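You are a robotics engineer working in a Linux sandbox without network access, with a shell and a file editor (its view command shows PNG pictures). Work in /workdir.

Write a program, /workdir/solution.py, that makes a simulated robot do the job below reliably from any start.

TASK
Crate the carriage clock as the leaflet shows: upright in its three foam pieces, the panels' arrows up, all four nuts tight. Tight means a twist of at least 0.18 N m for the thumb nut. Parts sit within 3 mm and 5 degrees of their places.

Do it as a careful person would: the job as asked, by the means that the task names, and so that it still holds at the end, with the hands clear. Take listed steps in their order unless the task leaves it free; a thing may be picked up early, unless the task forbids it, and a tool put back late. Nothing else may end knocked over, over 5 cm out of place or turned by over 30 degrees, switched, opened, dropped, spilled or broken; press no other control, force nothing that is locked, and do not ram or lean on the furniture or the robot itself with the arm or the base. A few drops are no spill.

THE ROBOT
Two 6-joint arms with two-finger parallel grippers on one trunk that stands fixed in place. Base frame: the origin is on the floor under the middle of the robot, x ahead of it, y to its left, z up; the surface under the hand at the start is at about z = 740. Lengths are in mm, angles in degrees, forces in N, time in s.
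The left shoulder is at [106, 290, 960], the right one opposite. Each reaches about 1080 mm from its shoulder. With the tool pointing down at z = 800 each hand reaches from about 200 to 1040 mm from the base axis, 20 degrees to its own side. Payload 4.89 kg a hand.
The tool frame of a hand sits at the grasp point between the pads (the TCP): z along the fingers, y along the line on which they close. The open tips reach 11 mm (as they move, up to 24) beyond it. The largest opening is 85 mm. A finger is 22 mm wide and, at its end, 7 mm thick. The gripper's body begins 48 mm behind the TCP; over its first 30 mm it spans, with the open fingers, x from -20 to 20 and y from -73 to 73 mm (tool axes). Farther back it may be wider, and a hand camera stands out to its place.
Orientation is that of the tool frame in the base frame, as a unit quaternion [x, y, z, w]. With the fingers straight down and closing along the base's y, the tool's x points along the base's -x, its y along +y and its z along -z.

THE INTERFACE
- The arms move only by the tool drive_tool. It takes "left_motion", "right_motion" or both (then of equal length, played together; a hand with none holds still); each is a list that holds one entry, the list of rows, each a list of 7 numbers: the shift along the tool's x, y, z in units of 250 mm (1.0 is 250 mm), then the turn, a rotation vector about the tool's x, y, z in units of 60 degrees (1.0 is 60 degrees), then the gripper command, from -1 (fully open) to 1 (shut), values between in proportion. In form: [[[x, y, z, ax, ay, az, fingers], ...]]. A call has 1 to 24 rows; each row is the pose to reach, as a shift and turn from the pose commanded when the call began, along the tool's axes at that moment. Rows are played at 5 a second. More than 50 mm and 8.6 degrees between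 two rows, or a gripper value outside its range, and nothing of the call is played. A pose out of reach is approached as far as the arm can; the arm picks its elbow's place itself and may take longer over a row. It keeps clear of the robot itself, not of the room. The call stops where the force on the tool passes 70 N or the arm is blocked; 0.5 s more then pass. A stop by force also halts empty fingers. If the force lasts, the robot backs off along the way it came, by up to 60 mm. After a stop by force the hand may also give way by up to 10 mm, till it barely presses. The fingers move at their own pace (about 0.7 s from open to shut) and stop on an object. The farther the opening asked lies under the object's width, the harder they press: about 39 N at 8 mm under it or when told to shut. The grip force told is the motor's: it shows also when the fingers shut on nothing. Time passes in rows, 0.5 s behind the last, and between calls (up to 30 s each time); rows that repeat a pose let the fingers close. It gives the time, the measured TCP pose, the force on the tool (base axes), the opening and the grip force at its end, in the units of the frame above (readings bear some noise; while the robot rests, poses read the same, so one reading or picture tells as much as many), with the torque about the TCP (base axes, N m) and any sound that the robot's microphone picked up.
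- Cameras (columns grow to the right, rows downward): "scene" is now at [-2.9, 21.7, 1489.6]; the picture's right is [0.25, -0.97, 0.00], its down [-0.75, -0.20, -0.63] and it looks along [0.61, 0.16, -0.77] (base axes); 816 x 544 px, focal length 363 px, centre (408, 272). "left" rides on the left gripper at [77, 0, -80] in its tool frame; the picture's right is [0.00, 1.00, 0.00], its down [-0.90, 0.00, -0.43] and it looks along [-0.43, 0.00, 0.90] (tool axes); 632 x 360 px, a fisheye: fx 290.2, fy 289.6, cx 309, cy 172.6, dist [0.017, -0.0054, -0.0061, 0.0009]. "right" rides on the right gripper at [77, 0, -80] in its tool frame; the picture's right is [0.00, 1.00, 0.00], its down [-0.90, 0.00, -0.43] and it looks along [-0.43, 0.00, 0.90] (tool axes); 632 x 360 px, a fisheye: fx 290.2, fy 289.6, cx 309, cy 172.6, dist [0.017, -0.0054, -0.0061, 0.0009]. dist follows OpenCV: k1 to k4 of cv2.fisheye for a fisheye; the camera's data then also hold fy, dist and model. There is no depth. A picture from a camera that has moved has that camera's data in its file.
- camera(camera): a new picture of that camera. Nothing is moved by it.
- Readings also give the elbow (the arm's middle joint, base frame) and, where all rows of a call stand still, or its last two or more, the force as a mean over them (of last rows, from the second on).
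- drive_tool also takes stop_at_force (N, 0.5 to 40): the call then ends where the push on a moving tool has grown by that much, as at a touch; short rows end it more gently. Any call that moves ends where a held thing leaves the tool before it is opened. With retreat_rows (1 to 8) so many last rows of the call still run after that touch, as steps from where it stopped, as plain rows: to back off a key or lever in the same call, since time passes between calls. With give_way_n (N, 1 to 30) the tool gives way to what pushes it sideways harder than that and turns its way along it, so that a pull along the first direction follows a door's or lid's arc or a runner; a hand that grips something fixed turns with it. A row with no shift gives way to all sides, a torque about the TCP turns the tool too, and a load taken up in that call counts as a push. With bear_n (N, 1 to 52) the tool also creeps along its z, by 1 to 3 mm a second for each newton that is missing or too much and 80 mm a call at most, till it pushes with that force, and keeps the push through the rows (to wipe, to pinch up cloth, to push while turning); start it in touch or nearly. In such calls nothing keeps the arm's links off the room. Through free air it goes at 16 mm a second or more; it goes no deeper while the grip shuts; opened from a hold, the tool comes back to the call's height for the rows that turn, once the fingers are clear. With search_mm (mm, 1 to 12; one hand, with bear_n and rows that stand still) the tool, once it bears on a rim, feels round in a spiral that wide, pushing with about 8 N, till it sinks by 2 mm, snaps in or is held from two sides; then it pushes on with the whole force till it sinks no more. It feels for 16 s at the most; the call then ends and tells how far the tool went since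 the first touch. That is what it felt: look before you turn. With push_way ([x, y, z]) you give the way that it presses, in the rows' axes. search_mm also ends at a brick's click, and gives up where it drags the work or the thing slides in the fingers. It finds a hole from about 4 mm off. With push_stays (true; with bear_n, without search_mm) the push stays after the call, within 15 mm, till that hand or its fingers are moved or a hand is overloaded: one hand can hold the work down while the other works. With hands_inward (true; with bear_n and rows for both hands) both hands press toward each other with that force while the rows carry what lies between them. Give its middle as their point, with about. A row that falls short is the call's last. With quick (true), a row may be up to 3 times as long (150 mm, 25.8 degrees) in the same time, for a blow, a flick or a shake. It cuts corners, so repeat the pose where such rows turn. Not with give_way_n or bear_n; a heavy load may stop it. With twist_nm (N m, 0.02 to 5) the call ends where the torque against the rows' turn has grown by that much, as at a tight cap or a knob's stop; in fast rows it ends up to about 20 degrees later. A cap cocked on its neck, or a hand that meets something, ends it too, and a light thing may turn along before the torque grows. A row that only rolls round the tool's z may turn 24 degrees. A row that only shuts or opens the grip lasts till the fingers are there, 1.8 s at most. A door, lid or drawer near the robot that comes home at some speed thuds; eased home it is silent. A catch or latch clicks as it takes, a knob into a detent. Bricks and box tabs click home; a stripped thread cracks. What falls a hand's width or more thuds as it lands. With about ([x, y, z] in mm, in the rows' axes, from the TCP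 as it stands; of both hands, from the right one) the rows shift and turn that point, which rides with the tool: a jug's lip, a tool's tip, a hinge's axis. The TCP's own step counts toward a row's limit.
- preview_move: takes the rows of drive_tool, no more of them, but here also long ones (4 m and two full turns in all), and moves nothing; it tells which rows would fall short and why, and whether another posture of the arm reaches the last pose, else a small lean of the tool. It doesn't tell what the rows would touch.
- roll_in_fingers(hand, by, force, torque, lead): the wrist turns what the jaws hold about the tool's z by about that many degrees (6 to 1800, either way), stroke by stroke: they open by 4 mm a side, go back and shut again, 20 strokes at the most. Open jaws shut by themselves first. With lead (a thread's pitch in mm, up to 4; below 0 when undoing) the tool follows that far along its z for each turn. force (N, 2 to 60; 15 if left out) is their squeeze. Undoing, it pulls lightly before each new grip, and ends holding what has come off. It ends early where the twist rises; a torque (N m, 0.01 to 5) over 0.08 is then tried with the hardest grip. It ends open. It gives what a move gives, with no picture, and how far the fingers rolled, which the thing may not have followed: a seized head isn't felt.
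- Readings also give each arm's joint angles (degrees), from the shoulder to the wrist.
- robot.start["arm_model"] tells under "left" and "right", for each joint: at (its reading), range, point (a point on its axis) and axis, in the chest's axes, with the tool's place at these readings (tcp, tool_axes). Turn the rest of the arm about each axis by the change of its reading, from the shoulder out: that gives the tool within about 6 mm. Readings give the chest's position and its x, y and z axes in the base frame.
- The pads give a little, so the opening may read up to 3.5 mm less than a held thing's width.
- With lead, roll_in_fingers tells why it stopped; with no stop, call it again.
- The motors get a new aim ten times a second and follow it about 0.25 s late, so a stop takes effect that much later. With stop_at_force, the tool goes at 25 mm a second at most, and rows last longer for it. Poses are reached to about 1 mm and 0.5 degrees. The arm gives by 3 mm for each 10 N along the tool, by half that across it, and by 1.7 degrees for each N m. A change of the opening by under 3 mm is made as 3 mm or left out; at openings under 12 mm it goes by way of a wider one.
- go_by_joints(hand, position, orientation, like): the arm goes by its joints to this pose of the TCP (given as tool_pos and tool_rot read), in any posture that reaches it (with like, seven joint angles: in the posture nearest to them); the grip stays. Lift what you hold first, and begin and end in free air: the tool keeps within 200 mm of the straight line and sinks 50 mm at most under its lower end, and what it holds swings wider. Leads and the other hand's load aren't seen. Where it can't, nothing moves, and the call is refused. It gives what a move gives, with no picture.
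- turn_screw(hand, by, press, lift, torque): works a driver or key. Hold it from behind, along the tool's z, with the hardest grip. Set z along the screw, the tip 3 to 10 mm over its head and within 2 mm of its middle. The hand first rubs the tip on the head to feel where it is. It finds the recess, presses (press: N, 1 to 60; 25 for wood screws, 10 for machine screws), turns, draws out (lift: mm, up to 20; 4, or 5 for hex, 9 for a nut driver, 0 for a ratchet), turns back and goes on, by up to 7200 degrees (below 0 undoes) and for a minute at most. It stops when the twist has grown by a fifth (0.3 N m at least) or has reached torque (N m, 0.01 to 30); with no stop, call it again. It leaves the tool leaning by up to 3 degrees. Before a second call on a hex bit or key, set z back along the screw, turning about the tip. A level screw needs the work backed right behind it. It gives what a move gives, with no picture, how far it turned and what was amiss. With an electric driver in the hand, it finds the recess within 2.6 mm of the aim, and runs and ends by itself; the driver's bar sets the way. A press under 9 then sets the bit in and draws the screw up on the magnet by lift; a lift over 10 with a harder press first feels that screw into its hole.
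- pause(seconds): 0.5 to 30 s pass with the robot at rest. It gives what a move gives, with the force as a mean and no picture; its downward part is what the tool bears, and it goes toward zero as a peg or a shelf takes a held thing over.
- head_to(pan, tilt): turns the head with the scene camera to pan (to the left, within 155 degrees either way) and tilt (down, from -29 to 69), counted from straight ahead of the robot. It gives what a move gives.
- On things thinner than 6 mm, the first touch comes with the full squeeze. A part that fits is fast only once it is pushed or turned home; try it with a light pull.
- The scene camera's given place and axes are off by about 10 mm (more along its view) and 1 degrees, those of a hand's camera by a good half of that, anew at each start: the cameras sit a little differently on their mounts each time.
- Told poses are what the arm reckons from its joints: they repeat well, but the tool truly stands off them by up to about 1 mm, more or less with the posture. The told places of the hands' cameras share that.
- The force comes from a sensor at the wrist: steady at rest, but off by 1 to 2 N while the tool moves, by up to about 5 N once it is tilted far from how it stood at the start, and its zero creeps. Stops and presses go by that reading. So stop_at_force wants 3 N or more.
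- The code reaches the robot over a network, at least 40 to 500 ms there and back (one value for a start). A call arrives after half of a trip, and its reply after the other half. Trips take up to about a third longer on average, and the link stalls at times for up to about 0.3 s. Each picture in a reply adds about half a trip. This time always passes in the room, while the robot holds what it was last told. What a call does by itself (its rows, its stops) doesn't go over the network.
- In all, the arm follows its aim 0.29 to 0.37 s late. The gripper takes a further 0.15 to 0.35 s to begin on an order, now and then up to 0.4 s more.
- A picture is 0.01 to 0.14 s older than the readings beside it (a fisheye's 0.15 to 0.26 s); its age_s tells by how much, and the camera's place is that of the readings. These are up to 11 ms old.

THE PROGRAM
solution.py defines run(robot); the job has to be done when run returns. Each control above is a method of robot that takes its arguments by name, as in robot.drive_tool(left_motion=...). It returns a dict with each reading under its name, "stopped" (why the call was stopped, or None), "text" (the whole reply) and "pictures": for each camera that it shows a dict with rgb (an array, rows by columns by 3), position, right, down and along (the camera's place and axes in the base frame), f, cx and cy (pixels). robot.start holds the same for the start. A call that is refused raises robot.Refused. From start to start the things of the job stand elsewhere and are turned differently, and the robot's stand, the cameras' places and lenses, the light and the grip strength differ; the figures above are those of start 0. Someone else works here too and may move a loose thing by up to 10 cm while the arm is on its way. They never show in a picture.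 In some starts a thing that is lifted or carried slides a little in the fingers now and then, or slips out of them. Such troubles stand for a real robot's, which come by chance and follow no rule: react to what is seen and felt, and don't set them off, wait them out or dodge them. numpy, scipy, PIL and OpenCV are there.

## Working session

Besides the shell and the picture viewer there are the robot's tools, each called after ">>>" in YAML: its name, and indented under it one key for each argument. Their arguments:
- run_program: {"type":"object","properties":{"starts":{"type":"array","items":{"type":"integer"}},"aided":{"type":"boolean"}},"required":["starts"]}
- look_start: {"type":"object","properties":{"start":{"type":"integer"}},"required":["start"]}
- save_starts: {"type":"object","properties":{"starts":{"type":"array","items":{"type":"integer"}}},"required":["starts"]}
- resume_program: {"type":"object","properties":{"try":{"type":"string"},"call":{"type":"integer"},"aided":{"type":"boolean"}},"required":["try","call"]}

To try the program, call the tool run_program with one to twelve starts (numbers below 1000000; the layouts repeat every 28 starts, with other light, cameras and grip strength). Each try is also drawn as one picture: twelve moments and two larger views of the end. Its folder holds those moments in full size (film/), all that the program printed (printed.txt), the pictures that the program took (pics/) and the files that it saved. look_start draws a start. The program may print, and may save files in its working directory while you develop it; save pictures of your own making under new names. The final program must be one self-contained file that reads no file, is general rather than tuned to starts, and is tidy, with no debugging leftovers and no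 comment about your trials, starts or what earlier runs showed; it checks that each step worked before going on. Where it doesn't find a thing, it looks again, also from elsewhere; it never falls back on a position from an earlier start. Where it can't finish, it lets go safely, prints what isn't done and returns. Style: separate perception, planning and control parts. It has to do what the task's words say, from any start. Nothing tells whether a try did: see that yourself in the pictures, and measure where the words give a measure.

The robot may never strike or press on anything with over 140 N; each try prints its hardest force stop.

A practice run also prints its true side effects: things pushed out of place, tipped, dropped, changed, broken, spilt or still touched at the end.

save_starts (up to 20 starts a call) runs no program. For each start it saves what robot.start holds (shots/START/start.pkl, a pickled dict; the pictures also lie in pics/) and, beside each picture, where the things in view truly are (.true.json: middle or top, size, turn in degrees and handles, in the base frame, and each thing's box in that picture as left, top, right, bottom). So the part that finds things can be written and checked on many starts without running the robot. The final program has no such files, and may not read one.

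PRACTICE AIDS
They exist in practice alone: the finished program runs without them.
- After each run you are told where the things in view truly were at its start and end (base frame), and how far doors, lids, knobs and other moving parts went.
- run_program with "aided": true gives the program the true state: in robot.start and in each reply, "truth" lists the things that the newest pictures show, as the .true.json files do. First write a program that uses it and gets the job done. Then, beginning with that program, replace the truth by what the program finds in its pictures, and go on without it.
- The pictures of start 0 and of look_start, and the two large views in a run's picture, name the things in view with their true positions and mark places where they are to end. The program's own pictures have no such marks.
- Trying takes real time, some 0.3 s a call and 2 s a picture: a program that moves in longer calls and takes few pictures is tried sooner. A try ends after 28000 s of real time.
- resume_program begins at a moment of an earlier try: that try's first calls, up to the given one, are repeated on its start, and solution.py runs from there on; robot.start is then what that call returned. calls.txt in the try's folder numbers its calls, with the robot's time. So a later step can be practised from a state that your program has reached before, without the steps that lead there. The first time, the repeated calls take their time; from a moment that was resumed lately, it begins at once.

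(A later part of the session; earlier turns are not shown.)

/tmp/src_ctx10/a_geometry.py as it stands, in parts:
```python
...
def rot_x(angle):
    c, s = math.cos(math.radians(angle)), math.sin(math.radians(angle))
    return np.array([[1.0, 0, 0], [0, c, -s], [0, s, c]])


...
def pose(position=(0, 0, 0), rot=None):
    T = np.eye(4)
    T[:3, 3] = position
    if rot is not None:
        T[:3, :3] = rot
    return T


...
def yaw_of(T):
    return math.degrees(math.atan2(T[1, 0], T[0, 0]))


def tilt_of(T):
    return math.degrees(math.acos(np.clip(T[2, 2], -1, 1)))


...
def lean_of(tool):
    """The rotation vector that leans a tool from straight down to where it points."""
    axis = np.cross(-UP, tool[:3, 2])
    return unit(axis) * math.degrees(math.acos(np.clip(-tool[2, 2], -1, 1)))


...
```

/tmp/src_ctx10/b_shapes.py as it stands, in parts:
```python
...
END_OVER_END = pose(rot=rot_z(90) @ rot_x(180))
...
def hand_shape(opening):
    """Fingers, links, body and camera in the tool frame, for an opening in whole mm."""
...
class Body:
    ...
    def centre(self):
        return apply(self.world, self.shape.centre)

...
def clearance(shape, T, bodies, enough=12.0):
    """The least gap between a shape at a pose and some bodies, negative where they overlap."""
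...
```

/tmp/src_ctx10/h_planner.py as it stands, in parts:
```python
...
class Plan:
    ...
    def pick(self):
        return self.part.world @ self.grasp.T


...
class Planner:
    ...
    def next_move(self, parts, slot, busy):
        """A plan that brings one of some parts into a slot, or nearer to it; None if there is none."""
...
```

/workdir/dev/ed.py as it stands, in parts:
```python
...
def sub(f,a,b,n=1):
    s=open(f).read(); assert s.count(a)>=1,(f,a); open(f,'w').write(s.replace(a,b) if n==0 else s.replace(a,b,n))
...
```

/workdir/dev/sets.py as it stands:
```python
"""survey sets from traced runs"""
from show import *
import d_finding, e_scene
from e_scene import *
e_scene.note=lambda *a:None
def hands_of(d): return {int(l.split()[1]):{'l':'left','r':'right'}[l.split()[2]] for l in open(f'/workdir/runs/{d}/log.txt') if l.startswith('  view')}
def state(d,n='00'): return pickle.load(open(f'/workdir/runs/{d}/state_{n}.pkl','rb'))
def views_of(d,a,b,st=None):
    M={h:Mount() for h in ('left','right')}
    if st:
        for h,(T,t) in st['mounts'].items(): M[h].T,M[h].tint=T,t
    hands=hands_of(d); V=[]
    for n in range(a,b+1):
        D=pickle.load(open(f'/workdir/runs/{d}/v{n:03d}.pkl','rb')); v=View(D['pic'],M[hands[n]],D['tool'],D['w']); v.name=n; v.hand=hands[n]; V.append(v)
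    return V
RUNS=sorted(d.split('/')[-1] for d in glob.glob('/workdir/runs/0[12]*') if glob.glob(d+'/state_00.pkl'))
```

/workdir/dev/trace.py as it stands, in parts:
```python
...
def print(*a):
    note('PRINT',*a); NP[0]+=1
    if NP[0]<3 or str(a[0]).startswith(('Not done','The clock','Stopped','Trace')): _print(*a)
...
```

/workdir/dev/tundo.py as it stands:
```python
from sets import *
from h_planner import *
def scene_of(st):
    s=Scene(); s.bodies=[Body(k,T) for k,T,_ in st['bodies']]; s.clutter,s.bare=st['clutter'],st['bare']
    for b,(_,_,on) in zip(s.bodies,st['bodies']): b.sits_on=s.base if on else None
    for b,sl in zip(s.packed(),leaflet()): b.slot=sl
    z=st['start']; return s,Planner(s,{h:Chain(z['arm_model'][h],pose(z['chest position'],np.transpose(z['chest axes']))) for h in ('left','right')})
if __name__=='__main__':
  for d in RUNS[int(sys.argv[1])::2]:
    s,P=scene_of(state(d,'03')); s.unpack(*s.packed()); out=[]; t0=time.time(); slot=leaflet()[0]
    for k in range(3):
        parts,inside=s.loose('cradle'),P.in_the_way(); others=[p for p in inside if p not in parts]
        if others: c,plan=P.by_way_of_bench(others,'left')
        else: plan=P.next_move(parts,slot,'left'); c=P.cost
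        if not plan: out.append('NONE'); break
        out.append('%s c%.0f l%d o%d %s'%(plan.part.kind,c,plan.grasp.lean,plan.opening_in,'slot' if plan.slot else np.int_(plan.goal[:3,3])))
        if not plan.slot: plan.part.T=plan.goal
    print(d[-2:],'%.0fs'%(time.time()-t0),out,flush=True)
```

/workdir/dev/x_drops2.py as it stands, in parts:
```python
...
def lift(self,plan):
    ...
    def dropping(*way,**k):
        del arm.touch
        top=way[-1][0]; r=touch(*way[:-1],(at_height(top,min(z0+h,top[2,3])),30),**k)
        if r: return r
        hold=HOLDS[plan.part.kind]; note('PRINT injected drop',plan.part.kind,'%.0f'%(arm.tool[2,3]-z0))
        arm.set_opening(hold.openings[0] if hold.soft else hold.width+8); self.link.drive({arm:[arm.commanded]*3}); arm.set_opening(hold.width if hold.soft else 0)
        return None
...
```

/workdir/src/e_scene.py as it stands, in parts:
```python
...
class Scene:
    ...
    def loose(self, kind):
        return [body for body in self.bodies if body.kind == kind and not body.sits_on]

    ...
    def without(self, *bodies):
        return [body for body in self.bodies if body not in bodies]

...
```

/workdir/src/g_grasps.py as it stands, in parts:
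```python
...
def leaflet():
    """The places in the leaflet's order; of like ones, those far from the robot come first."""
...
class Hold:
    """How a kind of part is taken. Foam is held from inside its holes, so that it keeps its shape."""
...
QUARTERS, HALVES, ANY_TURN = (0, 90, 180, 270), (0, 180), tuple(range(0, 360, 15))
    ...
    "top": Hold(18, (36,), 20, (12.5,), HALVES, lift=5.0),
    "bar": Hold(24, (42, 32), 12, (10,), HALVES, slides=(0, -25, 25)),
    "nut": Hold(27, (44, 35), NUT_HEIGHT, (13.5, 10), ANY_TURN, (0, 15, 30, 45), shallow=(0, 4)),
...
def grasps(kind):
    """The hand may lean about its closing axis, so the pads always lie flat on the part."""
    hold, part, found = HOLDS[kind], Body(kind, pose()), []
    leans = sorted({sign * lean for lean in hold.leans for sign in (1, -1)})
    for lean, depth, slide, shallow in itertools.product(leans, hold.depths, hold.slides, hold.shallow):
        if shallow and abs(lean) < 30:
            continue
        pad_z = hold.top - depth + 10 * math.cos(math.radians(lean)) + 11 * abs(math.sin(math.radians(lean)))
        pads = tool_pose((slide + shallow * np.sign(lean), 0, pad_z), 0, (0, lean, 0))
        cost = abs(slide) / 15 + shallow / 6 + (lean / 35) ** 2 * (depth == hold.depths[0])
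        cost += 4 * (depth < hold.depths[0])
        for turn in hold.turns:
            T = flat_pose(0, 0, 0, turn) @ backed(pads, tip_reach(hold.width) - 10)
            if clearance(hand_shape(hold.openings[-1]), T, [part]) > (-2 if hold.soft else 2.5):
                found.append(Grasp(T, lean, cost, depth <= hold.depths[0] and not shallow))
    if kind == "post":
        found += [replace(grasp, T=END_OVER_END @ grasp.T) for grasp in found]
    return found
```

```bash
cd /workdir; for s in 85 87 90 91 92 94; do echo "--- $s"; grep "PRINT\|^== plan.*bench" runs/025_start$s/log.txt | cut -c1-150 | sed 's/PRINT //; s/injected drop/DROP/' | grep -v "left the fingers" | tr '\n' '|'; echo; done
```

```text
--- 85
DROP panel 38|RESULT panel 1 ok (tilt 0)|DROP bar 77|RESULT bar 1 ok (tilt 0)|DROP post 77|RESULT post 1 ok (tilt 0)|DROP nut 78|RESULT nut 1 ok (tilt 0)|DROP top 114|RESULT top 1 ok (tilt 0)|DROP pad 106|RESULT pad 1 ok (tilt 0)|DROP panel 56|RESULT panel 1 ok (tilt 0)|DROP post 95|== plan post right bench [ 540. -460.  795.] [ 428 -134  807] tilt 28 lean -10 heading -66 open 48 48 cost 6.0|RESULT post 2 ok (tilt 0)|The clock is crated.|
--- 87
DROP panel 87|RESULT panel 1 ok (tilt 0)|DROP bar 106|RESULT bar 1 ok (tilt 0)|DROP post 51|== plan post right bench [ 550. -420.  795.] [596 -26 810] tilt 23 lean -10 heading -81 open 48 48 cost 5.6|RESULT post 2 ok (tilt 0)|DROP nut 78|RESULT nut 1 ok (tilt 0)|DROP top 74|RESULT top 1 ok (tilt 0)|DROP pad 52|RESULT pad 1 ok (tilt 0)|DROP panel 84|RESULT panel 1 ok (tilt 0)|DROP post 80|RESULT post 2 NO PLAN [([641, -271, 758], 89, 0.51)]|The clock is crated.|
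--- 90
DROP panel 68|RESULT panel 1 ok (tilt 2)|DROP bar 97|RESULT bar 1 ok (tilt 0)|DROP post 82|RESULT post 1 ok (tilt 0)|DROP nut 73|RESULT nut 1 NO PLAN [([618, 192, 747], 178, 0.82)]|DROP top 97|RESULT top 1 ok (tilt 0)|DROP pad 46|RESULT pad 1 ok (tilt 0)|DROP panel 98|RESULT panel 1 ok (tilt 2)|DROP post 112|RESULT post 1 ok (tilt 0)|The clock is crated.|
--- 91
DROP panel 60|RESULT panel 2 ok (tilt 1)|DROP bar 117|RESULT bar 1 ok (tilt 0)|DROP post 109|RESULT post 1 ok (tilt 0)|DROP nut 61|RESULT nut 1 ok (tilt 0)|DROP top 110|RESULT top 1 ok (tilt 0)|DROP pad 117|RESULT pad 2 ok (tilt 0)|DROP panel 60|RESULT panel 1 ok (tilt 1)|DROP post 115|RESULT post 1 ok (tilt 0)|The clock is crated.|
--- 92
DROP panel 89|RESULT panel 1 ok (tilt 5)|DROP bar 43|RESULT bar 1 ok (tilt 0)|DROP post 66|RESULT post 2 NO PLAN [([527, -421, 760], 89, 0.49)]|DROP nut 64|RESULT nut 1 ok (tilt 0)|DROP top 38|RESULT top 1 ok (tilt 0)|DROP pad 112|RESULT pad 1 ok (tilt 0)|DROP panel 38|RESULT panel 1 ok (tilt 4)|DROP post 36|== plan post right bench [600. 150. 795.] [ 461 -296  794] tilt 33 lean -20 heading -93 open 48 48 cost 8.41|RESULT post 2 ok (tilt 0)|The clock is crated.|
--- 94
DROP panel 56|RESULT panel 1 ok (tilt 0)|bar the bar is not where it was|DROP bar 106|RESULT bar 2 NO PLAN [([552, -86, 745], 0, 0.83)]|DROP post 100|RESULT post 1 ok (tilt 0)|DROP nut 39|RESULT nut 1 ok (tilt 0)|DROP top 64|RESULT top 1 ok (tilt 0)|DROP pad 58|RESULT pad 2 ok (tilt 0)|DROP panel 86|RESULT panel 1 ok (tilt 2)|DROP post 115|== plan post right bench [ 450. -410.  795.] [ 391 -156  758] tilt 90 lean 40 heading 0 open 48 48 cost 12.58|RESULT post 2 ok (tilt 0)|The clock is crated.|
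```

```bash
cd /workdir && cat > /tmp/e.py <<'E'
from ed import *
sub(G,'Hold(24, (42, 32), 12, (10,), HALVES','Hold(24, (42, 32, 29), 12, (10, 7), HALVES')
sub(G,'''        found += [replace(grasp, T=END_OVER_END @ grasp.T) for grasp in found]
''','''        found += [replace(grasp, T=END_OVER_END @ grasp.T) for grasp in found]
    if kind == "nut":       # from below, for one that lies upside down
        found += [replace(grasp, T=pose((0, 0, 21), rot_x(180)) @ grasp.T, plain=False)
                  for grasp in found if abs(grasp.lean) == hold.leans[-1]]
''')
E
dev/py /tmp/e.py; ls runs/025_start94/state* runs/025_start90/state*; cat > /tmp/t.py <<'E'
from sets import *
from tundo import *
import h_planner
for d,kind,near in (('025_start94','bar',(552,-86)),('025_start90','nut',(618,192))):
    s,P=scene_of(state(d,'end')); part=min(s.loose(kind),key=lambda b:np.linalg.norm(b.centre[:2]-near)); slot=[x for x in leaflet() if x.kind==kind][0]
    for k in range(4):
        t0=time.time(); p=P.next_move([part],slot,'left')
        if not p: print('none'); break
        print(kind,'tilt %.0f'%tilt_of(part.T),np.int_(part.centre),'cost %.1f'%P.cost,p.side,'lean',p.grasp.lean,'pick lean',lean_of(p.pick),p.pick[:3,3],p.opening_in,p.opening_out,'slot' if p.slot else ('tilt %.0f'%tilt_of(p.goal),lean_of(p.goal@p.grasp.T)),'%.1fs'%(time.time()-t0))
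        if p.slot: break
        part.T=p.goal
E
dev/py /tmp/t.py
```

```text
runs/025_start90/state_03.pkl
runs/025_start90/state_03_148.pkl
runs/025_start90/state_03_312.pkl
runs/025_start90/state_03_339.pkl
runs/025_start90/state_07.pkl
runs/025_start90/state_07_271.pkl
runs/025_start90/state_07_299.pkl
runs/025_start90/state_07_64.pkl
runs/025_start90/state_11.pkl
runs/025_start90/state_11_258.pkl
runs/025_start90/state_12.pkl
runs/025_start90/state_12_216.pkl
runs/025_start90/state_13.pkl
runs/025_start90/state_13_105.pkl
runs/025_start90/state_15.pkl
runs/025_start90/state_15_185.pkl
runs/025_start90/state_end.pkl
runs/025_start94/state_03.pkl
runs/025_start94/state_03_147.pkl
runs/025_start94/state_03_348.pkl
runs/025_start94/state_03_375.pkl
runs/025_start94/state_03_396.pkl
runs/025_start94/state_07.pkl
runs/025_start94/state_07_308.pkl
runs/025_start94/state_07_336.pkl
runs/025_start94/state_07_64.pkl
runs/025_start94/state_11.pkl
runs/025_start94/state_11_273.pkl
runs/025_start94/state_11_295.pkl
runs/025_start94/state_12.pkl
runs/025_start94/state_12_229.pkl
runs/025_start94/state_13.pkl
runs/025_start94/state_13_123.pkl
runs/025_start94/state_13_97.pkl
runs/025_start94/state_15.pkl
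runs/025_start94/state_15_184.pkl
runs/025_start94/state_end.pkl
none
nut tilt 178 [617 193 747] cost 38.6 left lean 45 pick lean [-36.17 -26.33   0.  ] [609.78 204.71 764.99] 44 44 ('tilt 90', array([  0., -45.,   0.])) 17.2s
nut tilt 90 [600 600 752] cost 20.9 left lean -45 pick lean [-0. 45.  0.] [619.21 600.   766.59] 44 44 ('tilt 0', array([-11.65, -43.47,   0.  ])) 10.5s
nut tilt 0 [600 540 748] cost 7.2 left lean 0 pick lean [ 0. -0.  0.] [600.   540.   766.44] 44 44 slot 0.8s
```

```bash
cd /workdir && grep -n '"bar": Hold' src/g_grasps.py && cat > /tmp/t.py <<'E'
from sets import *
from tundo import *
import h_planner
d,kind,near='025_start94','bar',(552,-86)
s,P=scene_of(state(d,'end')); part=min(s.loose(kind),key=lambda b:np.linalg.norm(b.centre[:2]-near))
for b in s.bodies:
    if np.linalg.norm(b.centre-part.centre)<170: print(b.kind,b.centre,'%.0f %.0f'%(yaw_of(b.T),tilt_of(b.T)))
for g in grasps('bar'):
    if g.lean==0:
        T=part.T@g.T
        print(g.T[:3,3],[[(b.kind,round(clearance(hand_shape(o),T,[b]),1)) for b in s.without(part) if clearance(hand_shape(o),T,[b])<4] for o in (32,29)])
E
dev/py /tmp/t.py; grep -n "view" runs/025_start94/log.txt | sed -n 40,62p | tr '\n' ' '; grep -n "RESULT bar" runs/025_start94/log.txt
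```

```text
88:    "bar": Hold(24, (42, 32, 29), 12, (10, 7), HALVES, slides=(0, -25, 25)),
bar [587.74 -40.47 744.96] -90 0
post [ 463.99 -118.5   802.49] 91 0
post [441.52  21.81 774.05] -141 74
pegboard [429.02 -85.9  751.76] -89 0
bar [553.01 -86.86 745.04] -91 0
107:  view 40 l 113:  view 41 l 115:  view 42 l 117:  view 43 l 119:  view 44 l 121:  view 45 l 123:  view 46 l 129:  view 47 l 132:  view 48 l 142:  view 49 l 149:  view 50 l 151:  view 51 l 153:  view 52 l 155:  view 53 l 157:  view 54 l 159:  view 55 l 166:  view 56 l 169:  view 57 l 179:  view 58 l 185:  view 59 l 187:  view 60 l 189:  view 61 l 191:  view 62 l 162:PRINT RESULT bar 2 NO PLAN [([552, -86, 745], 0, 0.83)]
```

```bash
cd /workdir && sed -i 's/Hold(24, (42, 32, 29), 12/Hold(24, (42, 32, 30), 12/' src/g_grasps.py && sed -i 's/(32,29)/(32,30)/' /tmp/t.py && cat >> /tmp/t.py <<'E'
slot=[x for x in leaflet() if x.kind==kind][0]; p=P.next_move([part],slot,'left'); print(P.cost,p and (p.side,p.grasp.T[:3,3],p.opening_in,p.slot is not None))
E
dev/py /tmp/t.py
```

```text
bar [587.74 -40.47 744.96] -90 0
post [ 463.99 -118.5   802.49] 91 0
post [441.52  21.81 774.05] -141 74
pegboard [429.02 -85.9  751.76] -89 0
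bar [553.01 -86.86 745.04] -91 0
[ 0.    0.   26.14] [[('bar', -1.2), ('post', 0.7)], [('bar', -0.5), ('post', 0.7)]]
[ 0.    0.   26.14] [[('bar', -1.2), ('post', 0.7)], [('bar', -0.5), ('post', 0.7)]]
[-25.     0.    26.14] [[('bar', -1.7)], [('bar', -0.7)]]
[25.   -0.   26.14] [[('bar', -0.7), ('post', -0.2)], [('bar', -0.5), ('post', -0.2)]]
[25.    0.   26.14] [[('bar', -0.7), ('post', -0.2)], [('bar', -0.5), ('post', -0.2)]]
[-25.     0.    26.14] [[('bar', -1.7)], [('bar', -0.7)]]
[ 0.    0.   29.14] [[('bar', -1.2), ('post', 0.7)], [('bar', -0.2), ('post', 0.7)]]
[ 0.    0.   29.14] [[('bar', -1.2), ('post', 0.7)], [('bar', -0.2), ('post', 0.7)]]
[-25.     0.    29.14] [[('bar', -1.7)], [('bar', -0.7)]]
[25.   -0.   29.14] [[('bar', -0.7), ('post', -0.2)], [('bar', 0.3), ('post', -0.2)]]
[25.    0.   29.14] [[('bar', -0.7), ('post', -0.2)], [('bar', 0.3), ('post', -0.2)]]
[-25.     0.    29.14] [[('bar', -1.7)], [('bar', -0.7)]]
27.332347901412952 ('left', array([ 0.  ,  0.  , 29.14]), 30, True)
```

```bash
cd /workdir && head -30 dev/tplan.py; dev/mk 99 && python3 -c "import ast;ast.parse(open('solution.py').read())" && (python3 -m pyflakes solution.py 2>&1 | head -5); cp -r src /tmp/src_026
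```

```text
"""tplan.py layouts [-v]: dry-run the planner on stored scenes"""
from tscene import *
from h_planner import *
st=pickle.load(open('/workdir/shots/0/start.pkl','rb'))
CH={h:Chain(st['arm_model'][h],pose(st['chest position'],np.transpose(st['chest axes']))) for h in ('left','right')}
def lean(T): return np.linalg.norm(lean_of(T))
def check(P,side,a,b,load,w):
    bad=[]; pts=P.route(side,a,b,load); path=[]; s=a
    for g in pts: path+=leg(s,g,CH[side].turn_between(s,g),45); s=g
    n=sum(CH[side].solve(t) is None for t in path)
    if n: bad.append('IK%d'%n)
    return bad
def dry(s,verbose):
    sc=load_scene(s); P=Planner(sc,CH); busy=None; out=[]; t0=time.time()
    cur={'left':tool_pose((400,700,1080)),'right':tool_pose((400,-700,1080))}
    def do(p):
        nonlocal busy
        goal=sc.base.T@p.slot.T@p.goal if p.slot else p.goal; place=goal@p.grasp.T
        bad=check(P,p.side,cur[p.side],backed(p.pick,95),None,0)
        sc.bodies.remove(p.part); over=shifted(place,UP*((p.slot.entry if p.slot else 0)+15))
        bad+=check(P,p.side,shifted(p.pick,UP*30),over,Body(p.part.kind,inv(p.grasp.T),True),0)
        txt='%s%s:%s c%.0f l%.0f/%.0f h%.0f/%.0f o%d/%d%s'%('' if p.slot else '^' if abs(goal[2,2])>.9 else '_',p.part.kind,p.side[0],P.cost,lean(p.pick),lean(place),heading_of(p.pick),heading_of(place),p.opening_in,p.opening_out,' '+' '.join(bad) if bad else '')
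        txt+=' SHALLOW'*bool(p.grasp.cost>=4)
        if verbose or bad or 'SHAL' in txt or (not p.slot and (p.part.kind!='nut' or P.cost>9)) or P.cost>16 or lean(place)>12: out.append(txt)
        sc.bodies.append(p.part); cur[p.side]=shifted(place,UP*70); busy=p.side
        if p.slot: p.part.T,p.part.sits_on,p.part.slot=p.slot.T,sc.base,p.slot
        else: p.part.T=set_down(p.part.kind,goal[None])[0][0]
    for b in P.in_the_way():
        P.cost,p=P.by_way_of_bench([b],busy)
        if p: do(p)
built 2658 lines
python3.13: No module named pyflakes
```

>>> run_program:
  starts: [113,115,118,119,120,122,124,129,134,135,136,139]

```text
start 113: the simulator could not run this start; take another

start 115: the simulator could not run this start; take another

start 118: the simulator could not run this start; take another

start 119: the simulator could not run this start; take another

start 120: the simulator could not run this start; take another

start 122: the simulator could not run this start; take another

start 124: the simulator could not run this start; take another

start 129: the simulator could not run this start; take another

start 134: the simulator could not run this start; take another

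start 135: the simulator could not run this start; take another

start 136: the program ran to its end; ended at 2037 s after 546 calls; force stops 0; side effects: none; picture: runs/026_start136/film.png
truly, at the start (base frame, mm): crate base middle [577.0, 0.0, 826.0], turned -87.0 degrees; foam cradle middle [486.0, 184.0, 757.0], turned -97.0 degrees; foam collar middle [711.0, 341.0, 767.0], turned -143.0 degrees; foam pad middle [532.0, 382.0, 750.0], turned 10.0 degrees; carriage clock middle [635.0, 201.0, 778.0], turned -85.0 degrees; corner post middle [534.0, -269.0, 803.0], turned -56.0 degrees; side panel middle [416.0, -419.0, 800.0], turned -91.0 degrees; corner post middle [476.0, -263.0, 803.0], turned 15.0 degrees; side panel middle [456.0, -419.0, 800.0], turned -91.0 degrees; corner post middle [399.0, -269.0, 795.0], turned 90.0 degrees; side panel middle [496.0, -419.0, 800.0], turned -91.0 degrees; corner post middle [528.0, -185.0, 803.0], turned 176.0 degrees; side panel middle [536.0, -420.0, 800.0], turned -91.0 degrees; crate top middle [739.0, -377.0, 750.0], turned -87.0 degrees; clamp bar middle [585.0, -203.0, 746.0], turned -88.0 degrees; clamp bar middle [638.0, -190.0, 746.0], turned -90.0 degrees
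truly, at the end (base frame, mm): crate base middle [575.0, 2.0, 826.0], turned -87.0 degrees; corner post middle [504.0, 67.0, 821.0], turned -89.0 degrees; corner post middle [510.0, -70.0, 821.0], turned 3.0 degrees; corner post middle [647.0, -63.0, 821.0], turned 93.0 degrees; side panel middle [578.0, -66.0, 820.0], turned -177.0 degrees; side panel middle [507.0, -1.0, 820.0], turned 93.0 degrees; crate top middle [575.0, 2.0, 886.0], turned -87.0 degrees; clamp bar middle [643.0, 5.0, 888.0], turned -87.0 degrees; clamp bar middle [508.0, -1.0, 888.0], turned 93.0 degrees; thumb nut middle [510.0, -69.0, 901.0], turned 79.0 degrees; thumb nut middle [504.0, 67.0, 901.0], turned -70.0 degrees; thumb nut middle [646.0, -63.0, 901.0], turned -171.0 degrees; thumb nut middle [639.0, 73.0, 901.0], turned 23.0 degrees; label middle [534.0, -825.0, 815.0], turned -90.0 degrees; white lead middle [519.0, 746.0, 742.0]; white lead middle [519.0, 640.0, 742.0]
clock: the clock is not where it was
clock: the clock does not sit right
The clock is crated.

start 139: the simulator could not run this start; take another
```

```bash
cd /workdir; free -m; nproc; ps aux --sort=-%mem | head -8 | cut -c1-200; ls -d runs/026*; for d in runs/026_*; do echo "$d $(ls $d | wc -l) $(tail -n1 $d/log.txt 2>/dev/null | cut -c1-120)"; done; df -h /tmp /workdir | tail -2; dmesg 2>/dev/null | tail -5
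```

```text
               total        used        free      shared  buff/cache   available
Mem:            3984         363        2947          13         909        3621
Swap:              0           0           0
2
USER       PID %CPU %MEM    VSZ   RSS TTY      STAT START   TIME COMMAND
root         1  0.5  0.3  65548 13564 ?        S<Ll 02:38   2:15 /process_api --firecracker-init --addr 0.0.0.0:2024 --max-ws-buffer-size 32768 --block-local-connections --log-vsock-port 5002 --contro
agent     6068  0.0  0.1   7112  4232 ?        R    09:48   0:00 ps aux --sort=-%mem
agent     6070  0.0  0.0   7696  3404 ?        S    09:48   0:00 cut -c1-200
agent     6069  0.0  0.0   7696  3236 ?        S    09:48   0:00 head -8
agent     6062  0.0  0.0   5912  3112 ?        S    09:48   0:00 bash /dev/fd/3
agent     1914  0.0  0.0   5912  3096 ?        Ss   02:44   0:00 bash /dev/fd/3
runs/026_start113
runs/026_start115
runs/026_start118
runs/026_start119
runs/026_start120
runs/026_start122
runs/026_start124
runs/026_start129
runs/026_start134
runs/026_start135
runs/026_start136
runs/026_start139
runs/026_start113 178 == plan nut left slot [441 199 747] tilt 0 lean 0 heading 13 open 44 44 cost 2.45
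runs/026_start115 111 == plan post left slot [770  66 909] tilt 0 lean 0 heading 4 open 48 48 cost 2.91
runs/026_start118 155 == plan nut left slot [556 254 747] tilt 0 lean 0 heading -32 open 44 44 cost 4.92
runs/026_start119 169    #428 drive l  2 t 1181.2 [753.1 68.6 922.3] F[-0.1 0.1 -0.4] w 43.9 0.2   e[0.0 0.0 0.0] c[0.0 0.0 0.0] a0.0 M [-0.01
runs/026_start120 166   load bar [0.87 0.89 0.87 0.83] [-0.45 -0.06 -0.43  0.03 -0.11  0.11]
runs/026_start122 165   off 0.48 [ -0.03  -0.06 -12.02]
runs/026_start124 149   off 1.5 [  0.8    0.75 -12.15]
runs/026_start129 149 ===== 12 top call 394 t 960.7 real 2996
runs/026_start134 153 == plan nut left slot [370 113 747] tilt 0 lean 0 heading -12 open 44 44 cost 2.05
runs/026_start135 154 ===== 10 panel call 414 t 928.6 real 5875
runs/026_start136 216 END t 2037.2 real 8408
runs/026_start139 161 == plan nut left slot [381 269 747] tilt 0 lean 0 heading -39 open 44 44 cost 1.86
/dev/vda        252G  8.3G   73G  11% /
/dev/vda        252G  8.3G   73G  11% /
```

```bash
cd /workdir && for d in runs/026_*; do echo "--- $d mtime $(date -r $d/log.txt +%H:%M:%S) first $(date -r $d/state_00.pkl +%H:%M:%S) | $(grep '^=====' $d/log.txt | tail -n1)"; grep "PRINT" $d/log.txt | cut -c7-80 | tr '\n' '|'; echo; tail -n 3 $d/log.txt | sed 's/ c\[[^]]*\]//' | cut -c1-170; done; ls runs/026_start113 | grep -v "^v[0-9]\|^state"
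```

```text
--- runs/026_start113 mtime 09:03:42 first 07:27:28 | ===== 15 nut call 448 t 1068.3 real 2724
post: the post lies otherwise than planned|panel: the panel left the fingers|bar: the fingers did not get to the bar|
  seated bar 0.81 False [-0.14  0.1  -0.   -0.   -0.    0.69]
===== 15 nut call 448 t 1068.3 real 2724
== plan nut left slot [441 199 747] tilt 0 lean 0 heading 13 open 44 44 cost 2.45
--- runs/026_start115 mtime 09:03:49 first 07:29:11 | ===== 4 post call 328 t 789.3 real 5918
post: the post left the fingers|post: the post left the fingers|post: the post left the fingers|
FOUND lacking {} low []
===== 4 post call 328 t 789.3 real 5918
== plan post left slot [770  66 909] tilt 0 lean 0 heading 4 open 48 48 cost 2.91
--- runs/026_start118 mtime 09:03:47 first 07:30:06 | ===== 15 nut call 415 t 991.1 real 2696

  seated bar 0.71 False [-0.64 -0.08  0.    0.   -0.   -0.57]
===== 15 nut call 415 t 991.1 real 2696
== plan nut left slot [556 254 747] tilt 0 lean 0 heading -32 open 44 44 cost 4.92
--- runs/026_start119 mtime 08:26:30 first 07:29:51 | ===== 15 nut call 405 t 917.7 real 2377
cradle: the cradle is not where it was|post: the post lies otherwise than planned|
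   #426 roll_ l by=1080 lead=1.0 torque=0.3 0 t 1134.6 [752.3 68.7 922.6] F[-0.5 -0.1 0.0] w 40.3 0.1  {'fingers rolled': 900.0, 'strokes': 6}  M [0.04, -0.09, -0.02]
   #427 roll_ l by=1080 lead=1.0 torque=0.3 0 t 1171.1 [753.1 68.6 922.3] F[-0.1 0.2 -0.6] w 40.0 0.0 the twist at the wrist rose to the torque asked for {'fingers rolled
   #428 drive l  2 t 1181.2 [753.1 68.6 922.3] F[-0.1 0.1 -0.4] w 43.9 0.2   e[0.0 0.0 0.0] a0.0 M [-0.01, -0.03, 0.0]
--- runs/026_start120 mtime 09:03:41 first 07:28:04 | ===== 14 bar call 422 t 1078.5 real 2680
post: the post lies otherwise than planned|bar: the fingers did not get to the bar|
   #432 drive r saf=4.0 7 t 1152.7 [606.2 -187.6 954.7] F[-0.4 -0.3 -1.7] w 24.0 36.2   e[-0.9 0.6 -0.5] a0.2 M [0.06, -0.09, -0.02]
  view 143 r
  load bar [0.87 0.89 0.87 0.83] [-0.45 -0.06 -0.43  0.03 -0.11  0.11]
--- runs/026_start122 mtime 09:03:41 first 07:30:06 | ===== 14 bar call 416 t 1013.0 real 2553
post: the post lies otherwise than planned|
  load bar [0.78 0.78 0.76 0.72] [ 0.03 -0.08 -0.    0.    0.   -0.  ]
  crate [np.float64(0.67)] 453 [ 0.64  0.3   0.48  0.02 -0.03 -0.01]
  off 0.48 [ -0.03  -0.06 -12.02]
--- runs/026_start124 mtime 09:03:41 first 07:29:12 | ===== 13 bar call 390 t 1049.3 real 2565
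top: the fingers did not close on the top|
  load bar [0.88 0.87 0.85 0.81] [ 0.03 -0.02  0.    0.   -0.   -0.  ]
  crate [np.float64(0.68)] 380 [-0.27  0.44  0.93 -0.13  0.   -0.09]
  off 1.5 [  0.8    0.75 -12.15]
--- runs/026_start129 mtime 08:16:23 first 07:30:10 | ===== 12 top call 394 t 960.7 real 2996
pad: the pad left the fingers|
  crate [np.float64(0.76)] 6978 [ 0.08 -0.08  0.33 -0.01 -0.1   0.08]
  twists [ 0.32  1.26 -0.02 -0.88]
===== 12 top call 394 t 960.7 real 2996
--- runs/026_start134 mtime 09:03:45 first 07:29:47 | ===== 16 nut call 379 t 1023.2 real 5877

  seated nut 0.68 False [-0.02  0.35 -0.   -0.   -0.   -0.03]
===== 16 nut call 379 t 1023.2 real 5877
== plan nut left slot [370 113 747] tilt 0 lean 0 heading -12 open 44 44 cost 2.05
--- runs/026_start135 mtime 09:03:43 first 07:29:48 | ===== 10 panel call 414 t 928.6 real 5875
cradle: the cradle is not where it was|post: the post left the fingers|post: the post lies otherwise than planned|panel: the panel lies otherwise than planned|panel: the panel lies otherwise than planned|panel: the panel did not go in|
  crate [np.float64(0.7)] 6899 [-1.5  -1.07  0.8  -0.09 -0.14 -0.8 ]
FOUND lacking {'panel': 1} low []
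===== 10 panel call 414 t 928.6 real 5875
--- runs/026_start136 mtime 09:45:54 first 07:29:46 | ===== 18 nut call 523 t 1826.8 real 7666
clock: the clock is not where it was|clock: the clock does not sit right|The clock is crated.|
   #546 drive l  10 t 2037.2 [400.0 700.1 1080.0] F[-0.3 -0.3 0.4] w 44.1 0.0   e[0.0 0.1 0.0] a0.5 M [-0.01, -0.06, -0.01]
PRINT The clock is crated.
END t 2037.2 real 8408
--- runs/026_start139 mtime 09:03:45 first 07:30:11 | ===== 16 nut call 390 t 1204.8 real 5838
nut: the nut is not where it was|
  seated nut 0.64 False [-0.38  0.04 -0.   -0.   -0.    0.01]
===== 16 nut call 390 t 1204.8 real 5838
== plan nut left slot [381 269 747] tilt 0 lean 0 heading -39 open 44 44 cost 1.86
log.txt
pics
printed.txt
solution.py
```

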